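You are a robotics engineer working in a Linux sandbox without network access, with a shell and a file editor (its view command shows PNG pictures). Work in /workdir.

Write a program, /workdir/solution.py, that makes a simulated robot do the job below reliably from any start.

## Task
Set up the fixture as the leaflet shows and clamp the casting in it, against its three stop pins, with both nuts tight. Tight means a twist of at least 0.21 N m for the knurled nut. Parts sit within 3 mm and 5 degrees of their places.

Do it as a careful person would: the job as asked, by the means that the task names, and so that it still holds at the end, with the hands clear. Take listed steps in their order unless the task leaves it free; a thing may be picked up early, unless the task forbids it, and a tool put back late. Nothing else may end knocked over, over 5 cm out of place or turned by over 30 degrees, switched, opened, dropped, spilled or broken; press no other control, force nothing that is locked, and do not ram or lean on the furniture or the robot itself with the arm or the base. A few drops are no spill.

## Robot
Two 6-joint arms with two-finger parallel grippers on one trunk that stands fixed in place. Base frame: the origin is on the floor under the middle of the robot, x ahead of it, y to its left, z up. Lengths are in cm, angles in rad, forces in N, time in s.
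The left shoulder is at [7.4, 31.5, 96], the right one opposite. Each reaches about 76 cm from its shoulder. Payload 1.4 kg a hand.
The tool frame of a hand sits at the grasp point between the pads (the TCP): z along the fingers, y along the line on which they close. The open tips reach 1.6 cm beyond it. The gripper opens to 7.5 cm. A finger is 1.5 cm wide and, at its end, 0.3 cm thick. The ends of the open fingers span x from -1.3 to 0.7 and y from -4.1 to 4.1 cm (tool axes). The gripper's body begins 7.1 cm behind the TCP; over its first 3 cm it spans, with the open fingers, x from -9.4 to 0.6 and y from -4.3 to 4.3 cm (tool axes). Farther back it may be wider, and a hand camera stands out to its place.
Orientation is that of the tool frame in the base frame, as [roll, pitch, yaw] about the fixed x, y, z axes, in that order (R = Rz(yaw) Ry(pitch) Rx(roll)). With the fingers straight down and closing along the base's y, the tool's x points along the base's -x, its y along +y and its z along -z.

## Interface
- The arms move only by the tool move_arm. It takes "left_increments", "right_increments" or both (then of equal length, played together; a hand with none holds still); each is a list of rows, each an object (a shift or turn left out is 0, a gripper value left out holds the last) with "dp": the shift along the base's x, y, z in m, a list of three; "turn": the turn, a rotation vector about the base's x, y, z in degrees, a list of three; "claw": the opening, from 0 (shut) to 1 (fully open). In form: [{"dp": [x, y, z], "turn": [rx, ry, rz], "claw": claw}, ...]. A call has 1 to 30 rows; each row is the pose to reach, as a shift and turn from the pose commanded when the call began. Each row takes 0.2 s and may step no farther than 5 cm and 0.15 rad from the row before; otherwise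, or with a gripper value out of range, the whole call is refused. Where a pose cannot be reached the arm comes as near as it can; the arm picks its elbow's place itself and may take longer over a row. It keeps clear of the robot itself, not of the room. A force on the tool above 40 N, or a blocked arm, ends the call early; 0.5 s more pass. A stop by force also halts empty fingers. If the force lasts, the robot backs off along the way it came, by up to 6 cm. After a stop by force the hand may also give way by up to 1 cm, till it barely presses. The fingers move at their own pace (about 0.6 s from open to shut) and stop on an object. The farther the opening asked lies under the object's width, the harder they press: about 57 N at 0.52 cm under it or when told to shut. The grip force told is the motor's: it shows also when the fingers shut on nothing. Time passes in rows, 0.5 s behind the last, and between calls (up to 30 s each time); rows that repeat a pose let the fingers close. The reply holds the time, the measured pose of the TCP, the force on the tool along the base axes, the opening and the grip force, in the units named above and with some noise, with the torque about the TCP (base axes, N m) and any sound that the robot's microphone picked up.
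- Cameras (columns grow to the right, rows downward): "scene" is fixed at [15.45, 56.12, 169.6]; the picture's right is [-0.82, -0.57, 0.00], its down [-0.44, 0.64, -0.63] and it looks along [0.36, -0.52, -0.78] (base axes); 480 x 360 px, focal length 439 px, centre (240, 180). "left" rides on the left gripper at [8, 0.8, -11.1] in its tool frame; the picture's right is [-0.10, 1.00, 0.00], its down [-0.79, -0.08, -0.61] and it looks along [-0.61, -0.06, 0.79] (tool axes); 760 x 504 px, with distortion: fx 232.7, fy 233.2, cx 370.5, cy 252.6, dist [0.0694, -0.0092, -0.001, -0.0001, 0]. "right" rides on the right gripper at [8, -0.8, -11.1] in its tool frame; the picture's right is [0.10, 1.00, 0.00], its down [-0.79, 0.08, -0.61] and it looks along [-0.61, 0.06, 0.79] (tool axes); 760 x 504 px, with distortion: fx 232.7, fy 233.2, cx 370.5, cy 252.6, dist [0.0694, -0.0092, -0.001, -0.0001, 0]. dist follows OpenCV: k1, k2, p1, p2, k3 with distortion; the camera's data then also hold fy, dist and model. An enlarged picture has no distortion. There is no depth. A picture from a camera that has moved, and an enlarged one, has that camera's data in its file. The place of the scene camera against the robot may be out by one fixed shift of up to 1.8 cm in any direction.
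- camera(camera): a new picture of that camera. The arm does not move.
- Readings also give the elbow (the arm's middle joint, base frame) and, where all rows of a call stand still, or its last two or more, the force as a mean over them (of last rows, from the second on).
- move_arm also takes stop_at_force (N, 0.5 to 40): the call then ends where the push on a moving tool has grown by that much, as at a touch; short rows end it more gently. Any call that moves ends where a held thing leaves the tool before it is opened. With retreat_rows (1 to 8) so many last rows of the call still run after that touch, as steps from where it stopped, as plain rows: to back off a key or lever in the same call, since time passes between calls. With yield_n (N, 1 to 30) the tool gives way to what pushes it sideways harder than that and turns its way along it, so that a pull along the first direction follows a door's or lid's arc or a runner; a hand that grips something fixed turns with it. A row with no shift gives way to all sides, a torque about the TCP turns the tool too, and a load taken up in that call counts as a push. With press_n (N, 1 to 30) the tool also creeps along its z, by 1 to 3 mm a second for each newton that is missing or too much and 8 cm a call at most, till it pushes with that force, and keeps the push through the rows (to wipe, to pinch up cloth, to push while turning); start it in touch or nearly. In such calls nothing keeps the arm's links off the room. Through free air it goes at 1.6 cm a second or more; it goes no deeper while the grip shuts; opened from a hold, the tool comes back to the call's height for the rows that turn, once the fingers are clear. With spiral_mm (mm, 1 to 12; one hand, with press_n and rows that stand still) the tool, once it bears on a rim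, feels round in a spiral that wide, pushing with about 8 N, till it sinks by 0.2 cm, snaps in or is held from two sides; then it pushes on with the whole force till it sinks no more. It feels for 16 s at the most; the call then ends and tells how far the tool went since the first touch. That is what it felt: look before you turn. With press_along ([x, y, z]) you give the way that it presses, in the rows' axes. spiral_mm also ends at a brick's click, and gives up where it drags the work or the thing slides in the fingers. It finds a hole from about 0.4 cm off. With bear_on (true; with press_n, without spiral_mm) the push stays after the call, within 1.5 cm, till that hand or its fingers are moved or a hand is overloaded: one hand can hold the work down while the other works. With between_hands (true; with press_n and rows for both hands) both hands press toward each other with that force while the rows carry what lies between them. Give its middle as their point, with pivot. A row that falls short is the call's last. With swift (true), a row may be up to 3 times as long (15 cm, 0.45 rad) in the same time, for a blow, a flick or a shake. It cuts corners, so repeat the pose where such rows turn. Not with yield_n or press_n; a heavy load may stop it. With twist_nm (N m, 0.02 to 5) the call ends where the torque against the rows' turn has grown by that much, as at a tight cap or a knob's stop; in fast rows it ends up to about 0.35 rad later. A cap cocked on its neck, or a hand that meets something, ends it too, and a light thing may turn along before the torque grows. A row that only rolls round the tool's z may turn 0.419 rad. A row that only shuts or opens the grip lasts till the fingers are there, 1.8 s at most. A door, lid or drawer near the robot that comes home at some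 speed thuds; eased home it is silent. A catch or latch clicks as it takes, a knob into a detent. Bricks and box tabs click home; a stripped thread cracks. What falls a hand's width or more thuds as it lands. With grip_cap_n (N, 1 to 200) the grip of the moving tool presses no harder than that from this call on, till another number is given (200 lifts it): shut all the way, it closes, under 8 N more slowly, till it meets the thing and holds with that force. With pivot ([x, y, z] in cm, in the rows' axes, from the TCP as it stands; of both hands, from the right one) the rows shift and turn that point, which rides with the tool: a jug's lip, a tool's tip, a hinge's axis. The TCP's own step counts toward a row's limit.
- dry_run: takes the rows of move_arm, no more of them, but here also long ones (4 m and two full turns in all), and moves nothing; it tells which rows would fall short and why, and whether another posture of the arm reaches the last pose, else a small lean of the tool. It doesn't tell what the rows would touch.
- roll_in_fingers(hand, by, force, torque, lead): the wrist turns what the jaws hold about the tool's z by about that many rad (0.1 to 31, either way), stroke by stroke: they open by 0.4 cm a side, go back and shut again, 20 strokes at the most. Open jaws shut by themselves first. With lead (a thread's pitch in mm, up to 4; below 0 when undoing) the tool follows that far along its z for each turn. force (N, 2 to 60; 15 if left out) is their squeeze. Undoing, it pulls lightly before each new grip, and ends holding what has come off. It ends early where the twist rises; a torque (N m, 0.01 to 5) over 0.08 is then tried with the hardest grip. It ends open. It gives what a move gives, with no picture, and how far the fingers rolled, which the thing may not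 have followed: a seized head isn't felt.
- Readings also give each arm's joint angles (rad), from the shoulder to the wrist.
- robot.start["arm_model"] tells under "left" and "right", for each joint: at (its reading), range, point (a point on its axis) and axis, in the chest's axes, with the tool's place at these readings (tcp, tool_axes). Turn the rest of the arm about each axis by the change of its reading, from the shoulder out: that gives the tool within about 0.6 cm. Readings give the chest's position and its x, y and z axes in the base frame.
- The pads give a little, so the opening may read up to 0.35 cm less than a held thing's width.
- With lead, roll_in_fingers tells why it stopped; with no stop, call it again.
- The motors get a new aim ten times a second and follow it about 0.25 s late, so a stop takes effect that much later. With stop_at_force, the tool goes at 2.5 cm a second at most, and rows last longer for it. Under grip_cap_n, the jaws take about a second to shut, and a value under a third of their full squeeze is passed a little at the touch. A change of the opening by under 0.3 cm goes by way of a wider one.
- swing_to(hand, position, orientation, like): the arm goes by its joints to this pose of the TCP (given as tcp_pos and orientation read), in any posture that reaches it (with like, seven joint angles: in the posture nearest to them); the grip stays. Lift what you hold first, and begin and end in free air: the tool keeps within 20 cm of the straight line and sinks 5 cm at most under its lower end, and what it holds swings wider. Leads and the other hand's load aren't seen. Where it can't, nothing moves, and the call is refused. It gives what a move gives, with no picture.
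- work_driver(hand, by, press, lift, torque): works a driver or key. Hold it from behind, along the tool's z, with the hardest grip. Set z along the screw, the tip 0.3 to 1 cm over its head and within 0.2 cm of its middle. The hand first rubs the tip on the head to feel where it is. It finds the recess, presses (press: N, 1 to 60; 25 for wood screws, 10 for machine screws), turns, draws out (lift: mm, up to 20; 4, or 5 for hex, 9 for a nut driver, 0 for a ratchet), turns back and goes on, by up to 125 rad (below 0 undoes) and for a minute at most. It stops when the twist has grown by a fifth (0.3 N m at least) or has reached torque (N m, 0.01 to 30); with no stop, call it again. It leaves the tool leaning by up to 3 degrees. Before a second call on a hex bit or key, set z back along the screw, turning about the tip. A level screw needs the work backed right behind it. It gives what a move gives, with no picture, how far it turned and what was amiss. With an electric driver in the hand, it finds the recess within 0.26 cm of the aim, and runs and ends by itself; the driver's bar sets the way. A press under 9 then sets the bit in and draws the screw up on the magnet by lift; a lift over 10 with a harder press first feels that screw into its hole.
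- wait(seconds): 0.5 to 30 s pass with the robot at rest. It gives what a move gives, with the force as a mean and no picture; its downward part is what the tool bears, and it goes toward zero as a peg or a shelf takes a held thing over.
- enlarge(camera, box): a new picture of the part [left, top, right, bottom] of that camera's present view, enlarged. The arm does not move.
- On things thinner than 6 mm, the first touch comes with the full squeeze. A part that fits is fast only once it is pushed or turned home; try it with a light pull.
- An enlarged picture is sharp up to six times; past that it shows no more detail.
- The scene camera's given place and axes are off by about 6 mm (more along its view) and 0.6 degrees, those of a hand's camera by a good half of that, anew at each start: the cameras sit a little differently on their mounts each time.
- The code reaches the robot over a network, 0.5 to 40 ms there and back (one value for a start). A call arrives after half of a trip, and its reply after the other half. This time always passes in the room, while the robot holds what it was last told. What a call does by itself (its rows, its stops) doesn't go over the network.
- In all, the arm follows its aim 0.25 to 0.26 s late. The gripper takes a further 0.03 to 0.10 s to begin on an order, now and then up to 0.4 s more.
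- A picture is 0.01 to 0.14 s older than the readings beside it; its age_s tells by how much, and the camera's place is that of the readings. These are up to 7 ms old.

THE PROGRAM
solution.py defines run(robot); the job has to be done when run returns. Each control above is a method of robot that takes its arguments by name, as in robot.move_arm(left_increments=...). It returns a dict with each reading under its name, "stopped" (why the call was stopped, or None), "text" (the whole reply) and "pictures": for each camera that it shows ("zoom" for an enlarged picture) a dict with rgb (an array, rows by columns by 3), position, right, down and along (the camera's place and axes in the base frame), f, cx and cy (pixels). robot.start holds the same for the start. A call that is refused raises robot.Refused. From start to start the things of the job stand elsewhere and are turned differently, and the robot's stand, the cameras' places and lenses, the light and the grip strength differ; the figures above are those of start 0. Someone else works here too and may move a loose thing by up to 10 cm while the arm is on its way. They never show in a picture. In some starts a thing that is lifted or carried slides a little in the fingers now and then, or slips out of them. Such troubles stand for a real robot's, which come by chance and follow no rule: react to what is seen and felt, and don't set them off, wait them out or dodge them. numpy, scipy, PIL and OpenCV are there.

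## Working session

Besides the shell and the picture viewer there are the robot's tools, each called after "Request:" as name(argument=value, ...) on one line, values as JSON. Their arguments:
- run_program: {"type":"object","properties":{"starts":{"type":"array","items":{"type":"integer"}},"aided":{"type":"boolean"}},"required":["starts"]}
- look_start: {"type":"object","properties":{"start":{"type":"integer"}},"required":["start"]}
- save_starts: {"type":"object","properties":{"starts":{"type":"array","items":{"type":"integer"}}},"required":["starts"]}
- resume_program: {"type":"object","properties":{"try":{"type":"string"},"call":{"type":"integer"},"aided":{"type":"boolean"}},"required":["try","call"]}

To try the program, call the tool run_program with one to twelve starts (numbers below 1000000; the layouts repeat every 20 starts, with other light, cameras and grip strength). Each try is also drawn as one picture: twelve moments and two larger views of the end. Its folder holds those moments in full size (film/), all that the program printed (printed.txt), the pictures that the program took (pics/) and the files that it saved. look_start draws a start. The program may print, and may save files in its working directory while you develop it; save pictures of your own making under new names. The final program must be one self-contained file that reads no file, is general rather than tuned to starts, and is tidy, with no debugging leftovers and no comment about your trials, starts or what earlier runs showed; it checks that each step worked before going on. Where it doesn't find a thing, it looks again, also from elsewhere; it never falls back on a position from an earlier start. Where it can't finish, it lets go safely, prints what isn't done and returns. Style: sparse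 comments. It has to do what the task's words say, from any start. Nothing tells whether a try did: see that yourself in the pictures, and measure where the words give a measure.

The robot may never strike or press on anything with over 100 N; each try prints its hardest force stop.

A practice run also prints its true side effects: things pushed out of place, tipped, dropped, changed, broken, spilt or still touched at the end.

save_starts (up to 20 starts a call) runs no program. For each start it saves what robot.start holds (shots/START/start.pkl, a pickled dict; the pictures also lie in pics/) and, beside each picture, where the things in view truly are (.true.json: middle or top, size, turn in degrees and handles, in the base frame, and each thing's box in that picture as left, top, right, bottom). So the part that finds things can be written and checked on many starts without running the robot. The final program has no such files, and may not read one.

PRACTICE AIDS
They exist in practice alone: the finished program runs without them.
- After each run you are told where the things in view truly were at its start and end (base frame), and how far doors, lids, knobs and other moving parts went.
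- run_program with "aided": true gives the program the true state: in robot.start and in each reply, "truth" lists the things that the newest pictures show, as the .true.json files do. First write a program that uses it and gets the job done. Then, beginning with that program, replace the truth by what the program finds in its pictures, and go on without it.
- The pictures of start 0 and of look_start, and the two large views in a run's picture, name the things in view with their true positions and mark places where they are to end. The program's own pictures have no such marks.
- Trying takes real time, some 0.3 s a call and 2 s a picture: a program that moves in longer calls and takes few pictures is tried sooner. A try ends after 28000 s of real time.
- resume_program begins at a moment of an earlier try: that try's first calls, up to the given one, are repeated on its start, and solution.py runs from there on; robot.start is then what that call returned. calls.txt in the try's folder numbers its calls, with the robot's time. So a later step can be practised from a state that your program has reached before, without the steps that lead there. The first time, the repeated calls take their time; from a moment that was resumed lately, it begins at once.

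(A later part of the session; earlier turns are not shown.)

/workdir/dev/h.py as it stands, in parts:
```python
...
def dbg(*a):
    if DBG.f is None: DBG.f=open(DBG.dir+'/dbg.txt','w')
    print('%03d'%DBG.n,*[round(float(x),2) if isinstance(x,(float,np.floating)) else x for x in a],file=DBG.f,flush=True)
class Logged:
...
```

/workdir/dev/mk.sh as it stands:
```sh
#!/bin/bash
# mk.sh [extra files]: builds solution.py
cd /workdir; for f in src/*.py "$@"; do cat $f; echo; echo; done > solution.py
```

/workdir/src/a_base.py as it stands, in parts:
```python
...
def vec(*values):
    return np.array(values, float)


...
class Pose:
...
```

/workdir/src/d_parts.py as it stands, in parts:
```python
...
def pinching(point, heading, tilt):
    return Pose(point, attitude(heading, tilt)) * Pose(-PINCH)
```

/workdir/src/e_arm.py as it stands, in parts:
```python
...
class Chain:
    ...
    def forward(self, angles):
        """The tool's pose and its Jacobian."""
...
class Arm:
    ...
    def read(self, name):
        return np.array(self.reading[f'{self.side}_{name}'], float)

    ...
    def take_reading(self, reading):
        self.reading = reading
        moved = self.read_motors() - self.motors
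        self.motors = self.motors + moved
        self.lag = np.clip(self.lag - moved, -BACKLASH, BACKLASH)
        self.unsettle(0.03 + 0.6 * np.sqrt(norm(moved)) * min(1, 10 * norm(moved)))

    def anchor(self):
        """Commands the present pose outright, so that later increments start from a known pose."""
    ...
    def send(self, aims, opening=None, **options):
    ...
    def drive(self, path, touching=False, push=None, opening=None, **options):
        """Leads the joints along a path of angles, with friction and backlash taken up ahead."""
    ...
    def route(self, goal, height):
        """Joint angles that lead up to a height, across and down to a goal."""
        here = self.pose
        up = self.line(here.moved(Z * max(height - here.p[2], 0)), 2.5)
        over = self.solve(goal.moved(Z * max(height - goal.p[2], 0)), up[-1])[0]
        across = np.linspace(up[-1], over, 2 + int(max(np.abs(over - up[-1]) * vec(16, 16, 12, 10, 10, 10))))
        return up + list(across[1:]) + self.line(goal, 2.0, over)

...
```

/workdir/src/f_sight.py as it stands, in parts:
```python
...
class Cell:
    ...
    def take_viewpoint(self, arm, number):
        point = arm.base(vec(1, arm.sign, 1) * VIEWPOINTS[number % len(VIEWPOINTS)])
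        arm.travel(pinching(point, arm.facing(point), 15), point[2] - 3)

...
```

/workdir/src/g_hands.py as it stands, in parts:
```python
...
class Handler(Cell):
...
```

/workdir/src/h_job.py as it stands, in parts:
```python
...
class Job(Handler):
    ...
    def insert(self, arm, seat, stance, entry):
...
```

```bash
cd /workdir/dev; for f in x1 x2 x3 x4 x5; do echo "## $f"; cat $f.py | cut -c1-200; done; for r in 005 006 007 012 013 015 016 017 018; do echo $r $(wc -l < $(ls -d ../runs/${r}_*|head -1)/calls.txt); done
```

```text
## x1
def run(robot):
    c=Handler(robot);arm=c.left
    if not resume(c):
        for a in (c.right,c.left): c.take_viewpoint(a,0)
        c.find_plate(arm);c.survey(arm,[PAD,PIN,POST,WASHER,NUT])
    for kind in (PAD,PIN,POST):
        for x,y in HOLES[kind.name]:
            seat=Pose((x,y,0))
            if any(norm(t.pose.p-seat.p)<1 for t in c.placed): continue
            checkpoint(c)
            thing=min((t for t in c.loose if t.kind is kind),key=lambda t:(round(t.pose.p[0]/4),t.pose.p[1]))
            s0,s1=c.plan(arm,thing,seat)
            if not c.pick(arm,thing,s0): dbg('pick failed');return
            c.bring(arm,seat,s1,SPIGOT+1.5)
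            arm.go(c.carrying(arm,seat.moved((SPIGOT+.4)*Z),s1),.6)
            c.enter(arm,seat,s1,SPIGOT)
            c.lower(arm,seat,s1,0.1,2.0);dbg('LIFT',c.lift_of(arm,seat))
            c.let_go(arm,s1)
            c.inspect(arm,thing,seat);thing.pose=seat;c.placed.append(thing)
    checkpoint(c)
## x2
def run(robot):
    c=Handler(robot);rng=np.random.default_rng(1)
    for a in (c.right,c.left): c.take_viewpoint(a,0)
    arm=c.left
    arm.base=Pose(-vec(52,-0.5,76))
    def sync(a):
        p=a.chain.forward(a.motors)[0]
        a.reading=robot.swing_to(hand=a.side,position=list(p.p),orientation=list(Rotation.from_matrix(p.R).as_euler('xyz')))
        a.aim=a.motors.copy();a.motors=a.read_motors();dbg('lead',np.degrees(a.aim-a.motors))
    g=pinching(vec(6,3.5,14),-20,38)
    arm.drive(arm.route(g,14));sync(arm)
    def series(tag,d,shares,count):
        d=np.radians(d)
        arm.send(list(arm.aim+4*d*np.linspace(0,1,6)[1:,None]))
        for i in range(count):
            m=arm.motors;arm.send(list(arm.aim+d*np.array(shares)[:,None]));dbg(tag,'mv',np.degrees(arm.motors-m),'lead',np.degrees(arm.aim-arm.motors),'F',arm.read('wrist_force'),arm.reading['t'])
    d=np.array([.3,.5,.5,.5,.5,.5]);e=np.array([0,-.5,1,-.5,0,0])
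    series('rot1',d,[1],8);series('rot10',-d,np.linspace(.1,1,10),8)
    series('ease',d,[.7,.9,.96,.99,1,1],8);series('rep',-d,[1,1,1,1],8)
    series('lin1',e,[1],6);series('lin1b',-e,[1],6)
## x3
def run(robot):
    c=Handler(robot);arm=c.left;resume(c)
    def track(tag,dts=(0,1.8)):
        ims=[];t0=time.process_time()
        for dt in dts:
            time.sleep(dt);r=robot.enlarge(camera='left',box=[170,0,570,265]);ims.append((r['pictures']['zoom']['rgb'],r['pictures']['zoom']['position']))
        def red(i):
            i=i.astype(float);m=(i[...,0]>1.3*i[...,2]+10)&(i[...,1]>1.3*i[...,2]+10);m[:,:250]=0;return np.array(np.nonzero(m)).mean(1) if m.any() else np.zeros(2)
        s=np.array([red(i)-red(ims[-1][0]) for i,_ in ims[:-1]])/1.9/233*57.3
        dbg(tag,'aim',np.degrees(arm.aim[1:4]),np.degrees(arm.motors[1:4]),'v',s[:,0],'read',np.array([np.array(i[1])-ims[-1][1] for i in ims[:-1]])[:,2],'F',arm.read('wrist_force'))
        arm.take_reading(robot.wait(seconds=.5))
    arm.travel(pinching(vec(5,27,7),0,22),11);track('home')
    home=arm.angles
    for e,n in ((40,2),(36,2),(33,2),(30,2),(28,2),(26,2),(23,2),(23,16)):
        d=np.radians(e)-home[2]
        for goal in (home+d*vec(0,-.4,1,-.6,0,0),home):
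            arm.drive(list(np.linspace(arm.angles,goal,n+1)[1:]));track('%d %d'%(e,n))
    d=np.radians(25)-home[2];arm.drive(list(np.linspace(arm.angles,home+d*vec(0,-.4,1,-.6,0,0),12)[1:]));track('out');home=arm.angles
    for k,dd in ((1,-4),(3,-6),(0,3)):
        for goal in (home+np.radians(dd)*np.eye(6)[k],home):
            arm.drive(list(np.linspace(arm.angles,goal,3)[1:]));track('j%d'%k)
## x4
def run(robot):
    c=Job(robot);resume(c)
    n=lambda k:sum(t.kind is k for t in c.placed)
    if not n(CASTING):
        c.park(c.left);c.right.base=c.left.base;c.find_plate(c.right);c.survey(c.right,[CASTING,STRAP]);checkpoint(c)
        c.set_casting();checkpoint(c)
    for x,y in STUDS[n(STRAP):]:
        c.set_strap(x,y);checkpoint(c)
    c.loose=[t for t in c.loose if t.kind is not WASHER or t.pose.p[2]>-.7]
    for x,y in STUDS[n(WASHER):]:
        h=STRAP_HEIGHT+STRAP.high
        c.insert(c.left,c.nearest(WASHER),Pose((x,y,h)),STUD_TOP-h);checkpoint(c)
## x5
def run(robot):
    c=Job(robot);arm=c.left
    for a in (c.right,c.left): c.park(a)
    c.find_plate(arm);c.survey(arm,[PAD,PIN,POST,WASHER,NUT])
    nut=c.nearest(NUT);x,y=STUDS[1];seat=Pose((x,y,STUD_TOP))
    tilt=20;f=arm.facing(seat.p)
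    s0=c.stance(arm,nut,nut.pose,arm.facing(nut.pose.p)+np.arange(-45,46,15),tilt,c.obstacles(nut.pose.p,nut))
    if not c.pick(arm,nut,s0): return
    s=Stance(f+45,tilt,5,0)
    c.bring(arm,seat,s,2.2)
    arm.go(c.carrying(arm,seat.moved(.4*Z),s),.6)
    c.line_up(arm,seat.moved(.25*Z),s)
    push=c.lower(arm,seat,s,-.25,2);c.lift_of(arm,seat);c.watch(arm)
    arm.wiggle(push,.7);c.lift_of(arm,seat);c.watch(arm)
    def say(): dbg('   F',arm.read('wrist_force'),'T',arm.read('torque'),arm.reading['text'].split('\n')[0][:150])
    def arc(h0,h1,lift,push=None):
        path=[arm.angles]
        for h in np.linspace(h0,h1,12)[1:]:
            path.append(arm.solve(pinching(seat.p+(lift+NUT.grip)*Z,h,tilt),path[-1])[0])
        arm.drive(path[1:],push=push,touching=True);say()
    lift=c.lift_of(arm,seat)
    for k in range(8):
        arc(f+45,f-45,lift-.05,(PINCH,-2*Z));c.lift_of(arm,seat);c.watch(arm);lift=c.lift_of(arm,seat)
        if k<1:
            arm.drive([arm.angles],push=(PINCH,3*Z));c.watch(arm)
            if c.lift_of(arm,seat)>lift+.25: dbg('NOT ON');c.lower(arm,seat,Stance(f-45,tilt,5,0),lift,2)
        arm.relax();arm.held=None;arm.grip(4.6)
        arc(f-45,f+45,lift)
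        c.inspect(arm,nut,seat.moved(lift*Z));lift=nut.pose.p[2]-STUD_TOP;dbg('NUT',k,lift)
        arm.settle(pinching(seat.p+(lift+NUT.grip)*Z,f+45,tilt),PINCH,ROUGH)
        arm.in_hand=arm.pose.inverse()*nut.pose;arm.grip(0,grip_cap_n=200);arm.held=nut
    arm.relax();arm.held=None;arm.grip(4.6);arm.go(arm.pose.moved(3*Z));c.inspect(arm,nut,seat.moved(lift*Z))
005 52
006 315
007 63
012 64
013 54
015 70
016 232
017 151
018 148
```

```bash
cd /workdir/runs; cut -c1-170 012_start0/dbg.txt | tail -48; cut -c1-170 013_start0/dbg.txt | tail -46; grep -A22 "^def run" 012_start0/solution.py | tail -14 | cut -c1-220
```

```text
017 1 mv [-0.11 -0.68  2.61 -1.63 -0.12  0.00] lead [ 0.10 -1.47  1.08 -0.80  0.00 -0.00] F [ 7.50 -3.50  0.60]
018 1 mv [ 0.03  0.22 -2.02  0.91 -0.01  0.00] lead [ 0.07  0.32 -0.90  0.29  0.01 -0.00] F [-4.10  2.90 -1.20]
019 1 mv [ 0.09 -0.66  2.87 -1.28  0.12 -0.00] lead [-0.02 -1.02  0.22 -0.43 -0.11 -0.00] F [ 9.00 -4.70  0.40]
020 1 mv [-0.10  0.27 -2.39  1.14 -0.12  0.00] lead [ 0.08  0.70 -1.39  0.44  0.01 -0.00] F [-4.30  2.00 -1.30]
021 3 mv [ 0.01 -0.20  1.53 -0.77 -0.00  0.00] lead [ 0.07 -1.09  1.08 -0.79  0.01 -0.00] F [ 5.90 -2.50  0.70]
022 3 mv [-0.00  0.27 -2.47  0.84  0.00 -0.00] lead [ 0.07  0.64 -0.45  0.37  0.01 -0.00] F [-6.30  2.70 -0.90]
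023 3 mv [ 0.05 -0.28  2.76 -0.89  0.02 -0.00] lead [ 0.02 -1.09  0.79 -0.73 -0.01  0.00] F [ 6.80 -2.30 -0.60]
024 3 mv [ 0.02  0.24 -2.66  0.89 -0.00  0.00] lead [ 0.01  0.67 -0.55  0.37 -0.00  0.00] F [-6.10  3.60 -1.10]
025 10 mv [-0.06 -0.32  2.87 -0.98 -0.02  0.00] lead [ 0.07 -1.01  0.58 -0.65  0.01 -0.00] F [ 2.50 -1.00  0.10]
026 10 mv [ 0.02  0.31 -3.10  1.10 -0.00  0.00] lead [ 0.05  0.68 -0.32  0.25  0.02 -0.00] F [-7.30  4.10 -1.20]
027 10 mv [-0.05 -0.32  3.20 -1.11  0.01 -0.00] lead [ 0.10 -1.00  0.48 -0.64  0.01 -0.00] F [ 5.80 -4.20  0.10]
028 10 mv [-0.00  0.30 -3.01  0.96  0.00 -0.00] lead [ 0.10  0.70 -0.52  0.40  0.00 -0.00] F [-6.60  3.40 -0.70]
029 1 mv [ 0.12  3.01 -0.09  0.01  0.11  0.00] lead [-0.02  0.68 -0.42  0.39 -0.11 -0.00] F [-0.60  0.10  1.10]
030 1 mv [-0.08 -0.73 -0.02  0.23 -0.12  0.12] lead [ 0.07 -1.59 -0.41  0.16  0.01 -0.12] F [-2.20  1.10 -3.00]
031 1 mv [-0.04  0.28 -0.60  0.37  0.13 -0.12] lead [ 0.11  1.13  0.20 -0.21 -0.11 -0.00] F [-2.70  1.60 -0.20]
032 1 mv [ 0.12 -0.57  0.45 -0.20 -0.12 -0.00] lead [-0.01 -1.30 -0.26 -0.01  0.00 -0.00] F [11.10 -4.80 -0.40]
033 3 mv [ 0.04  0.89 -0.23  0.02 -0.01  0.00] lead [-0.04  0.81 -0.03 -0.03  0.01 -0.00] F [-10.50   5.70   0.10]
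034 3 mv [-0.15 -0.19 -0.72  0.60  0.01 -0.00] lead [ 0.11 -1.99  0.69 -0.63  0.00 -0.00] F [-2.60  0.70 -2.20]
035 3 mv [ 0.09  0.31  0.12 -0.29  0.12 -0.00] lead [ 0.02  0.70  0.57 -0.34 -0.12  0.00] F [-3.60  2.30  1.00]
036 3 mv [-0.05 -1.21  0.57 -0.22 -0.02  0.00] lead [ 0.07 -1.09 -0.00 -0.12 -0.10 -0.00] F [11.60 -6.30 -0.20]
037 10 mv [ 0.02  0.95  0.43 -0.27 -0.18  0.00] lead [ 0.05  0.96 -0.43  0.15  0.08 -0.00] F [-5.80  2.80 -0.30]
038 10 mv [ 0.06 -0.78 -0.62  0.77  0.07 -0.00] lead [-0.01 -1.26  0.19 -0.61  0.00 -0.00] F [ 7.20 -2.70 -1.00]
039 10 mv [ 0.04  0.92  0.41 -0.91 -0.01  0.00] lead [-0.05  0.82 -0.22  0.29  0.01 -0.00] F [ 2.20 -1.30  0.50]
040 10 mv [-0.02 -0.92 -0.21  0.55  0.01 -0.00] lead [-0.02 -1.26 -0.02 -0.25  0.01 -0.00] F [-3.10  1.60 -2.30]
041 small mv [ 0.05 -0.32  0.18 -0.15  0.02 -0.00] lead [ 0.03 -0.94  0.05 -0.10  0.14  0.00] F [ 7.70 -3.90  0.60]
042 small mv [-0.02 -0.05  0.04  0.01 -0.03  0.01] lead [ 0.15 -0.89  0.26 -0.11  0.31 -0.00] F [ 9.40 -5.20  0.70]
043 small mv [-0.06 -0.13  0.62 -0.21  0.02 -0.00] lead [ 0.30 -0.76 -0.11  0.10  0.45 -0.00] F [11.90 -5.40  0.10]
044 small mv [ 0.13 -0.01  0.26 -0.07 -0.01  0.00] lead [ 0.27 -0.75 -0.12  0.17  0.60 -0.00] F [ 6.70 -3.20  0.60]
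045 small mv [ 0.07 -0.03  0.24  0.20  0.24 -0.00] lead [ 0.30 -0.72 -0.11 -0.03  0.51  0.00] F [-1.50  0.70 -1.00]
046 small mv [ 0.08 -0.05  0.03  0.00  0.09  0.01] lead [ 0.32 -0.66  0.11 -0.03  0.57 -0.00] F [ 3.60 -2.50  0.10]
047 small mv [ 0.07 -0.06  0.23 -0.08  0.17  0.00] lead [ 0.35 -0.61  0.12  0.05  0.55 -0.00] F [ 7.00 -3.20  0.40]
048 small mv [ 0.17  0.02  0.01 -0.00  0.24 -0.00] lead [ 0.28 -0.62  0.37  0.05  0.46 -0.00] F [ 4.50 -1.70  0.80]
049 small mv [ 0.06 -0.04  0.40  0.02  0.19 -0.06] lead [ 0.32 -0.59  0.21  0.03  0.42  0.06] F [ 4.80 -2.00  0.70]
050 small mv [ 0.11  0.02  0.10 -0.02  0.27  0.06] lead [ 0.31 -0.61  0.36  0.05  0.30 -0.00] F [ 4.60 -1.00  0.30]
051 small mv [ 0.21  0.01  1.08 -0.42  0.35 -0.06] lead [ 0.20 -0.62 -0.47  0.48  0.10  0.06] F [-3.70  3.20 -1.00]
052 small mv [ 0.10 -0.12  0.15 -0.08  0.06  0.06] lead [ 0.20 -0.50 -0.36  0.55  0.19  0.00] F [ 5.70 -1.90 -0.70]
053 small mv [-0.04  0.08 -0.14  0.10 -0.08  0.01] lead [ 0.14 -0.58 -0.47  0.45  0.12 -0.00] F [ 0.40  0.50 -1.50]
054 small mv [ 0.02  0.05 -0.38  0.29  0.03 -0.01] lead [ 0.02 -0.63 -0.34  0.16 -0.06  0.00] F [-2.30  2.10 -0.70]
055 small mv [-0.04 -0.03 -0.30  0.17 -0.02  0.00] lead [-0.03 -0.60 -0.30 -0.01 -0.19 -0.00] F [-3.60  1.40 -1.40]
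056 small mv [-0.24  0.11 -0.76  0.22 -0.23 -0.00] lead [ 0.10 -0.72  0.21 -0.23 -0.11 -0.00] F [-7.40  4.50 -1.50]
057 small mv [ 0.08 -0.03 -0.43  0.22  0.01 -0.00] lead [-0.08 -0.68  0.39 -0.45 -0.28  0.00] F [-2.90  2.30 -1.70]
058 small mv [-0.09 -0.01  0.04 -0.08 -0.18  0.00] lead [-0.09 -0.67  0.11 -0.37 -0.25  0.00] F [-4.00  2.70 -1.30]
059 small mv [-0.05 -0.05 -0.56  0.27 -0.23  0.00] lead [-0.13 -0.62  0.42 -0.64 -0.17 -0.00] F [ 5.00 -2.30 -0.20]
060 small mv [ 0.02 -0.03 -0.29 -0.10 -0.00 -0.06] lead [-0.25 -0.60  0.46 -0.53 -0.31  0.06] F [ 7.10 -3.10 -0.40]
061 small mv [-0.10  0.06 -0.03 -0.01 -0.29  0.06] lead [-0.25 -0.66  0.24 -0.53 -0.17 -0.00] F [-1.10 -0.50  0.30]
062 small mv [-0.08  0.03 -0.08  0.02 -0.09 -0.01] lead [-0.28 -0.69  0.07 -0.55 -0.23  0.00] F [-1.50  0.80 -0.60]
063 small mv [-0.06 -0.10  0.10 -0.71 -0.13  0.00] lead [-0.31 -0.59 -0.28  0.16 -0.25 -0.00] F [ 4.70 -3.40  0.30]
064 small mv [-0.02  0.19 -0.94  0.56  0.01 -0.00] lead [-0.40 -0.78  0.41 -0.40 -0.40  0.00] F [-6.30  3.60 -1.50]
004 lead [ 0.08  0.12 -0.11 -0.00  0.01 -0.00]
006 rot1 mv [ 0.38  0.49  0.29  0.88  0.58  0.40] lead [ 0.23  0.75  0.59  0.23  0.44  0.49] F [ 1.10  0.70  1.70] 14.2
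007 rot1 mv [ 0.23  0.33  1.05  0.34  0.40  0.57] lead [ 0.30  0.92  0.04  0.40  0.54  0.42] F [ 3.90 -2.10  0.70] 14.9
008 rot1 mv [ 0.29  0.48  0.27  0.40  0.69  0.40] lead [ 0.31  0.94  0.27  0.50  0.35  0.52] F [ 0.80 -0.40  1.20] 15.7
009 rot1 mv [ 0.31  0.39  1.10  0.41  0.51  0.63] lead [ 0.31  1.05 -0.32  0.58  0.34  0.39] F [-6.70  4.50  0.40] 16.5
010 rot1 mv [ 0.50  0.73  0.03  0.70  0.63  0.46] lead [ 0.11  0.82  0.15  0.38  0.21  0.43] F [ 0.70  0.50  0.80] 17.2
011 rot1 mv [ 0.12  0.75 -0.01  0.82  0.17  0.51] lead [ 0.29  0.57  0.66  0.07  0.53  0.42] F [ 0.80  0.80  0.90] 18.0
012 rot1 mv [ 0.38  0.22  1.00  0.26  0.64  0.51] lead [ 0.21  0.85  0.16  0.31  0.40  0.40] F [ 1.00 -0.90  0.90] 18.7
013 rot1 mv [ 0.28  0.56  0.16  0.62  0.46  0.52] lead [ 0.24  0.79  0.50  0.19  0.43  0.39] F [ 2.10 -0.80  0.90] 19.4
015 rot10 mv [-0.42 -0.40 -0.99 -0.76 -0.80 -0.69] lead [-0.20 -1.27  0.24 -0.62 -0.05 -0.22] F [-0.90  0.20 -1.90] 23.5
016 rot10 mv [-0.24 -0.73 -0.24 -1.02 -0.17 -0.40] lead [-0.26 -1.04 -0.03 -0.10 -0.38 -0.32] F [ 3.80 -2.30 -0.80] 26.1
017 rot10 mv [-0.26 -0.22 -0.69  0.02 -0.64 -0.40] lead [-0.30 -1.32  0.16 -0.62 -0.25 -0.42] F [ 0.80 -0.50 -1.20] 28.6
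018 rot10 mv [-0.34 -0.67 -0.10 -0.77 -0.45 -0.40] lead [-0.26 -1.15 -0.23 -0.35 -0.30 -0.52] F [-0.10 -2.00 -1.60] 31.2
019 rot10 mv [-0.30 -0.49 -0.90 -0.25 -0.62 -0.92] lead [-0.26 -1.16  0.16 -0.60 -0.18 -0.10] F [ 2.50 -1.70 -1.00] 33.7
020 rot10 mv [-0.32 -0.49 -0.17 -0.70 -0.58 -0.40] lead [-0.24 -1.17 -0.17 -0.40 -0.09 -0.20] F [ 0.90 -0.90 -0.80] 36.3
021 rot10 mv [-0.23 -0.53 -0.36 -0.70 -0.36 -0.40] lead [-0.31 -1.14 -0.30 -0.20 -0.23 -0.30] F [ 0.80 -1.50 -2.00] 38.8
022 rot10 mv [-0.31 -0.44 -0.79 -0.28 -0.34 -0.52] lead [-0.30 -1.19 -0.01 -0.42 -0.40 -0.29] F [ 1.10 -0.40 -0.60] 41.4
024 ease mv [ 0.27  0.41  0.93  0.64  0.42  0.40] lead [ 0.32  0.85  0.13  0.24  0.54  0.38] F [ 0.80 -0.20  0.70] 44.6
025 ease mv [ 0.34  0.54  0.64  0.52  0.73  0.80] lead [ 0.28  0.81 -0.01  0.23  0.31  0.08] F [-2.00  2.90  1.00] 46.4
026 ease mv [ 0.36  0.57  0.19  0.08  0.58  0.29] lead [ 0.22  0.74  0.30  0.64  0.23  0.29] F [-0.20  0.50  0.90] 48.1
027 ease mv [ 0.31  0.45  1.01  0.81  0.40  0.52] lead [ 0.21  0.79 -0.21  0.33  0.34  0.28] F [ 0.50  0.00  1.20] 49.9
028 ease mv [ 0.27  0.56  0.09  0.65  0.41  0.46] lead [ 0.24  0.74  0.19  0.18  0.43  0.32] F [ 1.40  0.10  1.20] 51.6
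029 ease mv [ 0.34  0.28  1.03  0.18  0.52  0.40] lead [ 0.20  0.95 -0.34  0.51  0.41  0.42] F [-0.30  0.70  0.80] 53.4
030 ease mv [ 0.26  0.42  0.50  0.49  0.58  0.69] lead [ 0.24  1.03 -0.34  0.52  0.33  0.23] F [-1.30 -0.30  0.40] 55.1
031 ease mv [ 0.23  0.78  0.07  1.00  0.38  0.40] lead [ 0.31  0.75  0.09  0.02  0.45  0.33] F [-0.50  0.90  0.90] 56.9
033 rep mv [-0.26 -0.51 -0.12 -0.81 -0.45 -0.52] lead [-0.35 -0.96 -0.62 -0.17 -0.40 -0.28] F [ 1.20 -1.50 -2.10] 59.7
034 rep mv [-0.34 -0.43 -0.77 -0.36 -0.42 -0.46] lead [-0.31 -1.03 -0.35 -0.31 -0.48 -0.32] F [-0.30 -1.10 -1.50] 61.1
035 rep mv [-0.31 -0.41 -0.95 -0.20 -0.74 -0.52] lead [-0.30 -1.12  0.10 -0.61 -0.24 -0.31] F [ 1.70 -1.90 -0.60] 62.4
036 rep mv [-0.23 -0.30 -0.43 -0.54 -0.27 -0.40] lead [-0.37 -1.33  0.03 -0.57 -0.48 -0.40] F [ 2.60 -1.30 -1.80] 63.8
037 rep mv [-0.51 -0.63 -0.01 -0.46 -0.80 -0.63] lead [-0.16 -1.19 -0.46 -0.61 -0.17 -0.27] F [ 0.00 -1.70 -0.80] 65.1
038 rep mv [-0.14 -0.28 -0.94 -0.32 -0.20 -0.45] lead [-0.32 -1.42 -0.02 -0.79 -0.47 -0.32] F [-0.20  0.50 -1.40] 66.5
039 rep mv [-0.46 -0.63 -0.23 -0.71 -0.90 -0.63] lead [-0.17 -1.28 -0.29 -0.57 -0.07 -0.19] F [ 1.90 -2.20 -1.10] 67.8
040 rep mv [-0.18 -0.56 -0.38 -0.47 -0.17 -0.40] lead [-0.29 -1.22 -0.41 -0.60 -0.40 -0.29] F [ 0.20 -0.40 -1.40] 69.2
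042 lin1 mv [-0.06 -0.72  1.17 -0.47 -0.01  0.00] lead [-0.24 -1.02  0.70 -0.81 -0.38 -0.29] F [ 6.10 -3.80  0.70] 71.4
043 lin1 mv [ 0.06 -0.34  1.06 -0.63  0.02 -0.00] lead [-0.29 -1.17  0.63 -0.69 -0.40 -0.29] F [ 5.50 -3.20  0.20] 72.2
044 lin1 mv [-0.04 -0.53  0.91 -0.46 -0.02  0.01] lead [-0.25 -1.15  0.73 -0.72 -0.38 -0.29] F [ 4.80 -3.10  0.80] 72.9
045 lin1 mv [-0.03 -0.64  1.26 -0.66 -0.11 -0.00] lead [-0.22 -1.01  0.47 -0.57 -0.27 -0.29] F [ 4.50 -3.40  0.50] 73.7
046 lin1 mv [ 0.01 -0.43  0.83 -0.36  0.11 -0.00] lead [-0.23 -1.08  0.64 -0.70 -0.39 -0.29] F [ 4.40 -2.80  1.20] 74.4
047 lin1 mv [-0.02 -0.55  1.12 -0.61 -0.11 -0.00] lead [-0.21 -1.04  0.52 -0.59 -0.28 -0.29] F [ 7.10 -3.80  0.70] 75.1
049 lin1b mv [-0.08  0.50 -1.29  0.72 -0.12  0.00] lead [-0.20  0.76 -0.52  0.27 -0.28 -0.29] F [-6.10  3.10 -1.10] 77.4
050 lin1b mv [ 0.03  0.60 -1.10  0.44  0.11  0.00] lead [-0.22  0.66 -0.42  0.33 -0.39 -0.29] F [-8.20  2.60 -1.50] 78.1
051 lin1b mv [-0.01  0.41 -0.86  0.40  0.00 -0.00] lead [-0.21  0.75 -0.56  0.43 -0.39 -0.29] F [-5.80  2.60 -1.60] 78.9
052 lin1b mv [-0.02  0.49 -0.92  0.52 -0.11 -0.00] lead [-0.19  0.75 -0.64  0.41 -0.28 -0.29] F [-5.90  3.40 -1.30] 79.6
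053 lin1b mv [ 0.03  0.53 -1.20  0.63  0.11  0.00] lead [-0.21  0.72 -0.44  0.28 -0.39 -0.29] F [-5.10  2.90 -1.00] 80.4
054 lin1b mv [-0.00  0.48 -0.92  0.44 -0.11  0.00] lead [-0.21  0.74 -0.52  0.34 -0.28 -0.29] F [-5.30  3.50 -1.80] 81.1
import pickle,time,os,sys,traceback
np.set_printoptions(precision=2,suppress=True,linewidth=250,floatmode="fixed",sign=" ")
--
def run(robot):
    try: _run(Logged(robot))
    finally: pickle.dump((({k:v for k,v in robot.start.items()}),DBG.log),open(DBG.dir+'/log.pkl','wb'))
DBG.views={}
@hook(Arm,'look')
def _(f,arm,*a,**k):
    v=f(arm,*a,**k)
    if os.environ.get('KEEP'): DBG.views[DBG.n]=(v,arm)
    return v
```

```bash
cd /workdir; head -5 runs/021_start2/calls.txt; cat > dev/x7.py <<'E'
def run(robot):
    robot=Logged(robot)
    c=Handler(robot)
    for a in (c.right,c.left): c.take_viewpoint(a,0)
    arm=c.left
    arm.base=Pose(-vec(52,-0.5,76))
    g=pinching(vec(6,3.5,14),-20,38)
    arm.drive(arm.route(g,14));arm.anchor()
    def swing(aim):
        pose=arm.chain.forward(aim)[0]
        arm.take_reading(robot.swing_to(hand='left',position=list(pose.p),like=list(np.insert(aim,2,0)),orientation=list(Rotation.from_matrix(pose.R).as_euler('xyz'))));arm.aim=aim
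    def series(tag,d,count,pre=4):
        d=np.radians(d)
        if pre: swing(arm.aim+pre*d)
        for i in range(count):
            m=arm.motors;swing(arm.aim+d);dbg(tag,'mv',np.degrees(arm.motors-m),'lead',np.degrees(arm.aim-arm.motors),'F',arm.read('wrist_force'),arm.reading['t'])
    d=np.array([.3,.5,.5,.5,.5,.5]);e=np.array([0,-.5,1,-.5,0,0])
    series('up',d,8);series('dn',-d,8)
    series('tiny',d*.3,14,0);series('tiny-',-d*.3,14,0)
    series('big',d*3,3,0);series('big-',-d*3,3,0)
    dbg(arm.reading['text'])
    for k in range(4):
        m=arm.motors;arm.send([arm.aim]*2);dbg('still','mv',np.degrees(arm.motors-m),'lead',np.degrees(arm.aim-arm.motors))
    for k in range(4):
        series('zig',d*4,1,0);series('zag',-d*4,1,0)
E
dev/mk.sh dev/h.py dev/x7.py
```

```text
1 0.8 s swing_to
2 4.6 s move_arm
3 5.3 s swing_to
4 9.5 s move_arm
5 10.8 s move_arm
```

Request:
run_program(starts=[0])

```text
start 0: the program ran to its end; ended at 62 s after 70 calls; force stops 0; side effects: none; picture: runs/023_start0/film.png
truly, at the start (base frame, cm): rest pad middle [53.3, 31.7, 76.0], turned -90.0 degrees; rest pad middle [53.3, 22.7, 76.0], turned -90.0 degrees; rest pad middle [58.7, 27.2, 76.0], turned -90.0 degrees; stop pin middle [58.7, 31.7, 77.3], turned -90.0 degrees; stop pin middle [58.8, 18.3, 77.3], turned -90.0 degrees; stop pin middle [53.3, 18.3, 77.3], turned -90.0 degrees; heel post middle [53.3, 27.2, 77.1], turned -90.0 degrees; heel post middle [58.7, 22.8, 77.1], turned -90.0 degrees; master casting middle [46.4, -25.6, 76.3], turned -85.0 degrees; strap clamp middle [56.1, -38.3, 76.2], turned -96.0 degrees; thick washer middle [53.4, 39.5, 76.1], turned -90.0 degrees; strap clamp middle [55.5, -43.6, 76.2], turned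 -93.0 degrees; thick washer middle [58.6, 39.5, 76.1], turned -90.0 degrees; knurled nut middle [44.8, 31.2, 74.9], turned -106.0 degrees; knurled nut middle [40.6, 16.6, 74.9], turned -86.0 degrees
truly, at the end (base frame, cm): rest pad middle [53.3, 31.7, 76.0], turned -90.0 degrees; rest pad middle [53.3, 22.7, 76.0], turned -90.0 degrees; rest pad middle [58.7, 27.2, 76.0], turned -90.0 degrees; stop pin middle [58.7, 31.7, 77.3], turned -90.0 degrees; stop pin middle [58.8, 18.3, 77.3], turned -90.0 degrees; stop pin middle [53.3, 18.3, 77.3], turned -90.0 degrees; heel post middle [53.3, 27.2, 77.1], turned -90.0 degrees; heel post middle [58.7, 22.8, 77.1], turned -90.0 degrees; master casting middle [46.4, -25.6, 76.3], turned -85.0 degrees; strap clamp middle [56.1, -38.3, 76.2], turned -96.0 degrees; thick washer middle [53.4, 39.5, 76.1], turned -90.0 degrees; strap clamp middle [55.5, -43.6, 76.2], turned -93.0 degrees; thick washer middle [58.6, 39.5, 76.1], turned -90.0 degrees; knurled nut middle [44.8, 31.2, 74.9], turned -106.0 degrees; knurled nut middle [40.6, 16.6, 74.9], turned -86.0 degrees; leaflet middle [81.2, -5.2, 87.3], turned -84.0 degrees
```

```bash
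cd /workdir; cut -c1-170 runs/023_start0/dbg.txt | grep -v "^right\|^chest"; tail -5 runs/023_start0/printed.txt
```

```text
002   travel r [ 0.04  0.22  0.07  0.54  0.06  0.12] elb 1.54 fr [ 0.03  0.06 -0.04  0.03 -0.12  0.05] [ 0.25  0.75  0.42  0.39  0.28  0.28]
004   travel l [-0.07  0.12  0.15  0.58 -0.44  0.17] elb 1.53 fr [ 0.04 -0.21  0.04 -0.03  0.12  0.05] [ 0.31  0.63  0.41  0.45  0.28  0.36]
008 up mv [ 0.32  0.66  0.31  0.84  0.62  0.40] lead [ 0.25  1.01  0.26  0.54  0.33  0.38] F [ 0.90 -0.30  2.30] 14.5
009 up mv [ 0.23  0.63  0.48  0.60  0.42  0.63] lead [ 0.33  0.88  0.28  0.44  0.41  0.26] F [ 2.20 -1.30  0.40] 15.3
010 up mv [ 0.33  0.58  0.63  0.68  0.56  0.58] lead [ 0.30  0.80  0.15  0.26  0.35  0.18] F [-5.40  3.10  0.10] 16.0
011 up mv [ 0.32  0.42  0.21  0.21  0.69  0.40] lead [ 0.28  0.88  0.44  0.55  0.16  0.28] F [-0.70  1.40  1.80] 16.8
012 up mv [ 0.36  0.80  0.10  1.02  0.41  0.51] lead [ 0.22  0.59  0.84  0.04  0.24  0.27] F [ 2.10 -0.40  0.30] 17.5
013 up mv [ 0.33  0.19  1.37  0.01  0.62  0.46] lead [ 0.20  0.90 -0.03  0.52  0.12  0.31] F [-1.60  1.20  0.20] 18.3
014 up mv [ 0.29  0.45  0.24  0.39  0.51  0.40] lead [ 0.21  0.95  0.24  0.64  0.11  0.41] F [ 0.10  0.60  1.80] 19.0
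015 up mv [ 0.29  0.68  0.15  0.78  0.29  0.52] lead [ 0.22  0.78  0.59  0.36  0.32  0.39] F [ 2.60 -0.90  1.50] 19.8
017 dn mv [-0.19 -0.30 -0.90 -0.49  0.12 -0.12] lead [-0.43 -1.39 -0.15 -0.75 -0.46 -0.50] F [-0.40  0.50 -1.30] 21.3
018 dn mv [-0.51 -0.52 -0.29 -0.58 -0.69 -0.80] lead [-0.22 -1.36 -0.35 -0.67 -0.27 -0.20] F [-2.10  0.30 -3.00] 22.0
019 dn mv [-0.29 -0.76 -0.69 -0.59 -0.63 -0.46] lead [-0.23 -1.11 -0.16 -0.58 -0.14 -0.24] F [ 2.10 -2.00 -1.40] 22.8
020 dn mv [-0.38 -0.53 -0.11 -0.50 -0.56 -0.40] lead [-0.14 -1.07 -0.55 -0.57 -0.08 -0.34] F [-2.90  0.30 -1.80] 23.5
021 dn mv [-0.15 -0.34 -0.68 -0.30 -0.12 -0.51] lead [-0.30 -1.24 -0.38 -0.77 -0.46 -0.33] F [-2.80  0.50 -2.90] 24.3
022 dn mv [-0.38 -0.34 -0.92 -0.33 -0.81 -0.51] lead [-0.22 -1.40  0.04 -0.94 -0.15 -0.31] F [ 4.70 -2.70 -1.40] 25.0
023 dn mv [-0.17 -0.76 -0.08 -0.90 -0.19 -0.51] lead [-0.34 -1.13 -0.38 -0.55 -0.46 -0.30] F [-5.00  2.20 -1.30] 25.8
024 dn mv [-0.47 -0.34 -0.72 -0.18 -0.90 -0.58] lead [-0.17 -1.30 -0.16 -0.86 -0.06 -0.22] F [-4.90  2.10 -1.50] 26.5
025 tiny mv [ 0.04 -0.09  0.05 -0.19  0.10  0.12] lead [-0.12 -1.05 -0.06 -0.52 -0.02 -0.19] F [ 2.90 -1.80  0.00] 27.3
026 tiny mv [ 0.02 -0.06  0.03 -0.11 -0.01  0.00] lead [-0.06 -0.84  0.06 -0.26  0.14 -0.04] F [ 0.80  0.20 -0.10] 28.0
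027 tiny mv [ 0.04 -0.01  0.12 -0.10  0.02 -0.01] lead [-0.00 -0.68  0.09 -0.01  0.27  0.11] F [ 1.20 -0.50 -0.30] 28.7
028 tiny mv [ 0.08  0.00  0.09  0.21  0.09  0.18] lead [ 0.01 -0.54  0.15 -0.07  0.33  0.09] F [-0.90  1.10 -1.50] 29.5
029 tiny mv [ 0.09 -0.08  0.27 -0.12  0.01 -0.00] lead [ 0.01 -0.30  0.03  0.20  0.47  0.24] F [ 8.00 -5.20  1.80] 30.2
030 tiny mv [ 0.08 -0.01  0.24  0.02  0.41  0.11] lead [ 0.02 -0.14 -0.06  0.34  0.21  0.28] F [ 5.40 -2.60  0.40] 30.9
031 tiny mv [-0.04  0.08 -0.03  0.07  0.18  0.11] lead [ 0.15 -0.07  0.12  0.41  0.18  0.31] F [-0.60  1.00 -0.20] 31.7
032 tiny mv [ 0.06 -0.01  0.30  0.59  0.10  0.29] lead [ 0.18  0.09 -0.03 -0.03  0.23  0.17] F [-3.30  2.00 -0.90] 32.4
033 tiny mv [ 0.03 -0.05  0.10 -0.10  0.01  0.11] lead [ 0.24  0.29  0.02  0.23  0.37  0.21] F [ 1.90 -0.60  1.10] 33.1
034 tiny mv [ 0.19  0.07  0.07  0.15  0.47  0.17] lead [ 0.14  0.36  0.10  0.22  0.05  0.19] F [-4.00  3.30 -0.10] 33.9
035 tiny mv [-0.01 -0.05  0.03  0.11 -0.03  0.01] lead [ 0.24  0.56  0.21  0.26  0.23  0.33] F [ 1.90 -1.40  1.30] 34.6
036 tiny mv [ 0.11  0.04  0.38  0.24  0.34  0.29] lead [ 0.22  0.67 -0.02  0.17  0.04  0.20] F [ 0.40  0.60 -0.30] 35.4
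037 tiny mv [ 0.07 -0.00  0.00  0.00  0.01 -0.00] lead [ 0.24  0.82  0.13  0.32  0.17  0.35] F [ 3.20 -2.30  1.30] 36.1
038 tiny mv [ 0.07  0.07 -0.00  0.02  0.05  0.00] lead [ 0.25  0.90  0.28  0.45  0.27  0.50] F [ 1.90 -0.30  2.10] 36.8
039 tiny- mv [-0.02 -0.01  0.00  0.01 -0.05 -0.00] lead [ 0.18  0.76  0.13  0.29  0.17  0.35] F [-0.20  0.60  0.30] 37.6
040 tiny- mv [-0.03  0.03 -0.02  0.08 -0.01  0.00] lead [ 0.12  0.59  0.01  0.06  0.03  0.20] F [-0.70  0.90 -0.30] 38.3
041 tiny- mv [-0.02 -0.01  0.01 -0.10  0.01 -0.00] lead [ 0.05  0.44 -0.15  0.01 -0.13  0.05] F [-0.30  0.30 -0.80] 39.0
042 tiny- mv [ 0.01  0.02 -0.16  0.12 -0.00  0.00] lead [-0.05  0.27 -0.15 -0.26 -0.27 -0.10] F [-6.40  3.70 -1.90] 39.8
043 tiny- mv [-0.16  0.01 -0.21 -0.10 -0.33 -0.18] lead [ 0.02  0.11 -0.09 -0.31 -0.09 -0.08] F [-7.00  3.90 -1.90] 40.5
044 tiny- mv [ 0.00 -0.02 -0.10 -0.04 -0.17  0.00] lead [-0.07 -0.02 -0.14 -0.42 -0.07 -0.23] F [ 0.00 -0.60  0.10] 41.3
045 tiny- mv [-0.09 -0.08 -0.18 -0.66 -0.01 -0.23] lead [-0.07 -0.09 -0.10  0.08 -0.21 -0.15] F [ 3.60 -2.90  1.60] 42.0
046 tiny- mv [ 0.02  0.07 -0.20  0.28 -0.00  0.00] lead [-0.17 -0.31 -0.06 -0.35 -0.36 -0.30] F [-3.00  2.30 -1.70] 42.7
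047 tiny- mv [-0.01  0.03 -0.34 -0.30 -0.23 -0.29] lead [-0.25 -0.49  0.13 -0.20 -0.28 -0.16] F [-2.60  1.20 -0.50] 43.5
048 tiny- mv [-0.06 -0.02 -0.06  0.07 -0.01  0.00] lead [-0.27 -0.62  0.04 -0.42 -0.42 -0.32] F [-4.10  1.80 -2.70] 44.2
049 tiny- mv [-0.14 -0.00 -0.01 -0.35 -0.43 -0.12] lead [-0.22 -0.77 -0.11 -0.22 -0.14 -0.34] F [-4.20  2.60 -1.60] 45.0
050 tiny- mv [-0.04 -0.02 -0.33  0.03 -0.10 -0.06] lead [-0.27 -0.90  0.07 -0.40 -0.18 -0.43] F [ 3.20 -1.90 -0.30] 45.7
051 tiny- mv [-0.10 -0.07  0.01 -0.01 -0.18 -0.23] lead [-0.26 -0.98 -0.09 -0.54 -0.16 -0.36] F [ 2.50 -2.00 -1.40] 46.4
052 tiny- mv [-0.03  0.03 -0.09  0.06  0.03 -0.11] lead [-0.32 -1.16 -0.15 -0.75 -0.34 -0.40] F [-1.20  0.80 -1.30] 47.2
053 big mv [ 0.38 -0.06  1.21  0.09  0.92  0.74] lead [ 0.20  0.39  0.14  0.66  0.24  0.36] F [ 5.30 -2.80  0.40] 47.9
054 big mv [ 0.80  0.79  1.60  1.38  1.38  1.49] lead [ 0.29  1.11  0.04  0.78  0.36  0.37] F [-3.00  2.70  0.20] 48.7
055 big mv [ 0.92  1.50  1.59  1.41  1.43  1.61] lead [ 0.28  1.10 -0.05  0.87  0.43  0.26] F [-3.70  3.00  0.50] 49.4
056 big- mv [-0.39  0.18 -1.38 -0.16 -1.00 -0.81] lead [-0.24 -0.58 -0.16 -0.47 -0.07 -0.42] F [-7.50  3.40 -1.00] 50.2
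057 big- mv [-0.90 -0.79 -1.25 -1.26 -1.24 -1.31] lead [-0.23 -1.29 -0.41 -0.71 -0.33 -0.62] F [ 4.60 -3.40 -1.40] 51.0
058 big- mv [-0.91 -1.69 -1.35 -1.54 -1.78 -1.60] lead [-0.22 -1.10 -0.56 -0.67 -0.05 -0.51] F [-4.60  2.70 -1.70] 51.7
058 t: 51.7
left_tcp_pos: [56.29, 3.36, 90.06]
left_orientation: [3.138, 0.621, 2.794]
left_wrist_force: [-4.6, 2.7, -1.7]
left_torque: [-0.02, 0.02, 0.06]
left_gripper_width: 7.5
left_finger_force: 0.0
left_joint angles: [0.504, 0.827, 0.0, 1.051, 0.648, 1.665, 0.129]
left_elbow: [24.86, 19.45, 113.74]
059 still mv [-0.02  0.01 -0.08  0.03  0.00 -0.00] lead [-0.20 -1.11 -0.47 -0.70 -0.05 -0.51]
060 still mv [-0.00 -0.00 -0.01 -0.01  0.00 -0.00] lead [-0.20 -1.10 -0.46 -0.70 -0.06 -0.51]
061 still mv [-0.00 -0.01 -0.01 -0.01  0.00 -0.00] lead [-0.19 -1.09 -0.45 -0.69 -0.06 -0.51]
062 still mv [-0.01 -0.01 -0.01 -0.00  0.00 -0.00] lead [-0.18 -1.09 -0.45 -0.69 -0.06 -0.51]
063 zig mv [ 0.64  0.07  0.60  0.86  1.72  1.43] lead [ 0.38  0.84  0.95  0.45  0.22  0.06] F [-0.30  0.60  0.60] 56.2
064 zag mv [-0.42 -0.02 -0.21 -0.90 -1.43 -1.60] lead [-0.40 -1.14 -0.84 -0.65 -0.35 -0.34] F [-5.40  2.00 -2.50] 57.0
065 zig mv [ 0.43 -0.03  0.32  0.91  1.31  1.26] lead [ 0.37  0.89  0.84  0.44  0.34  0.40] F [ 4.90 -1.60  1.50] 57.8
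066 zag mv [-0.41  0.01 -0.41 -1.10 -1.37 -1.20] lead [-0.42 -1.12 -0.75 -0.46 -0.29 -0.40] F [ 2.00 -1.40 -1.00] 58.5
067 zig mv [ 0.36 -0.01  0.65  0.88  1.27  1.20] lead [ 0.43  0.89  0.60  0.66  0.44  0.40] F [ 4.10 -1.30  2.40] 59.3
068 zag mv [-0.37 -0.05 -0.92 -0.57 -1.38 -1.37] lead [-0.40 -1.06 -0.48 -0.77 -0.18 -0.22] F [ 2.70 -2.70 -0.50] 60.0
069 zig mv [ 0.33  0.01  1.14  0.59  1.36  1.32] lead [ 0.46  0.93  0.38  0.65  0.46  0.46] F [ 4.10 -1.90  1.50] 60.8
070 zag mv [-0.38 -0.07 -0.61 -0.89 -1.46 -1.15] lead [-0.36 -1.00 -1.01 -0.46 -0.08 -0.39] F [ 1.00 -0.90 -1.30] 61.5
```

```bash
cd /workdir; ls; ls src dev runs; wc -l src/*.py; cat dev/mk.sh
```

```text
dev
pics
runs
shots
solution.py
src
start0
dev:
ba.py
base0.py
fake.py
fing.py
fr.py
fr2.py
h.py
jl.py
kin.py
lib.py
mk.sh
mont.py
pic.py
r.py
replay.py
shape.py
u.py
x1.py
x2.py
x3.py
x4.py
x5.py
x6.py
x7.py

runs:
002_start12
003_start0
004_start0
004_start1
004_start10
004_start13
004_start14
004_start17
004_start19
004_start2
004_start3
004_start5
004_start7
004_start9
005_start0
006_start0
007_start0
008_start0
008_start11
008_start12
008_start4
008_start5
008_start9
009_start12
009_start5
009_start9
010_start0
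011_start0
011_start21
012_start0
013_start0
014_start0
014_start21
015_start21
016_start21
017_start21
018_start21
019_start0
020_start0
021_start2
021_start3
022_start4
022_start6
023_start0

src:
a_base.py
b_shapes.py
c_vision.py
d_parts.py
e_arm.py
f_sight.py
g_hands.py
h_job.py
   91 src/a_base.py
  165 src/b_shapes.py
  197 src/c_vision.py
  171 src/d_parts.py
  321 src/e_arm.py
  193 src/f_sight.py
  159 src/g_hands.py
  198 src/h_job.py
 1495 total
#!/bin/bash
# mk.sh [extra files]: builds solution.py
cd /workdir; for f in src/*.py "$@"; do cat $f; echo; echo; done > solution.py
```

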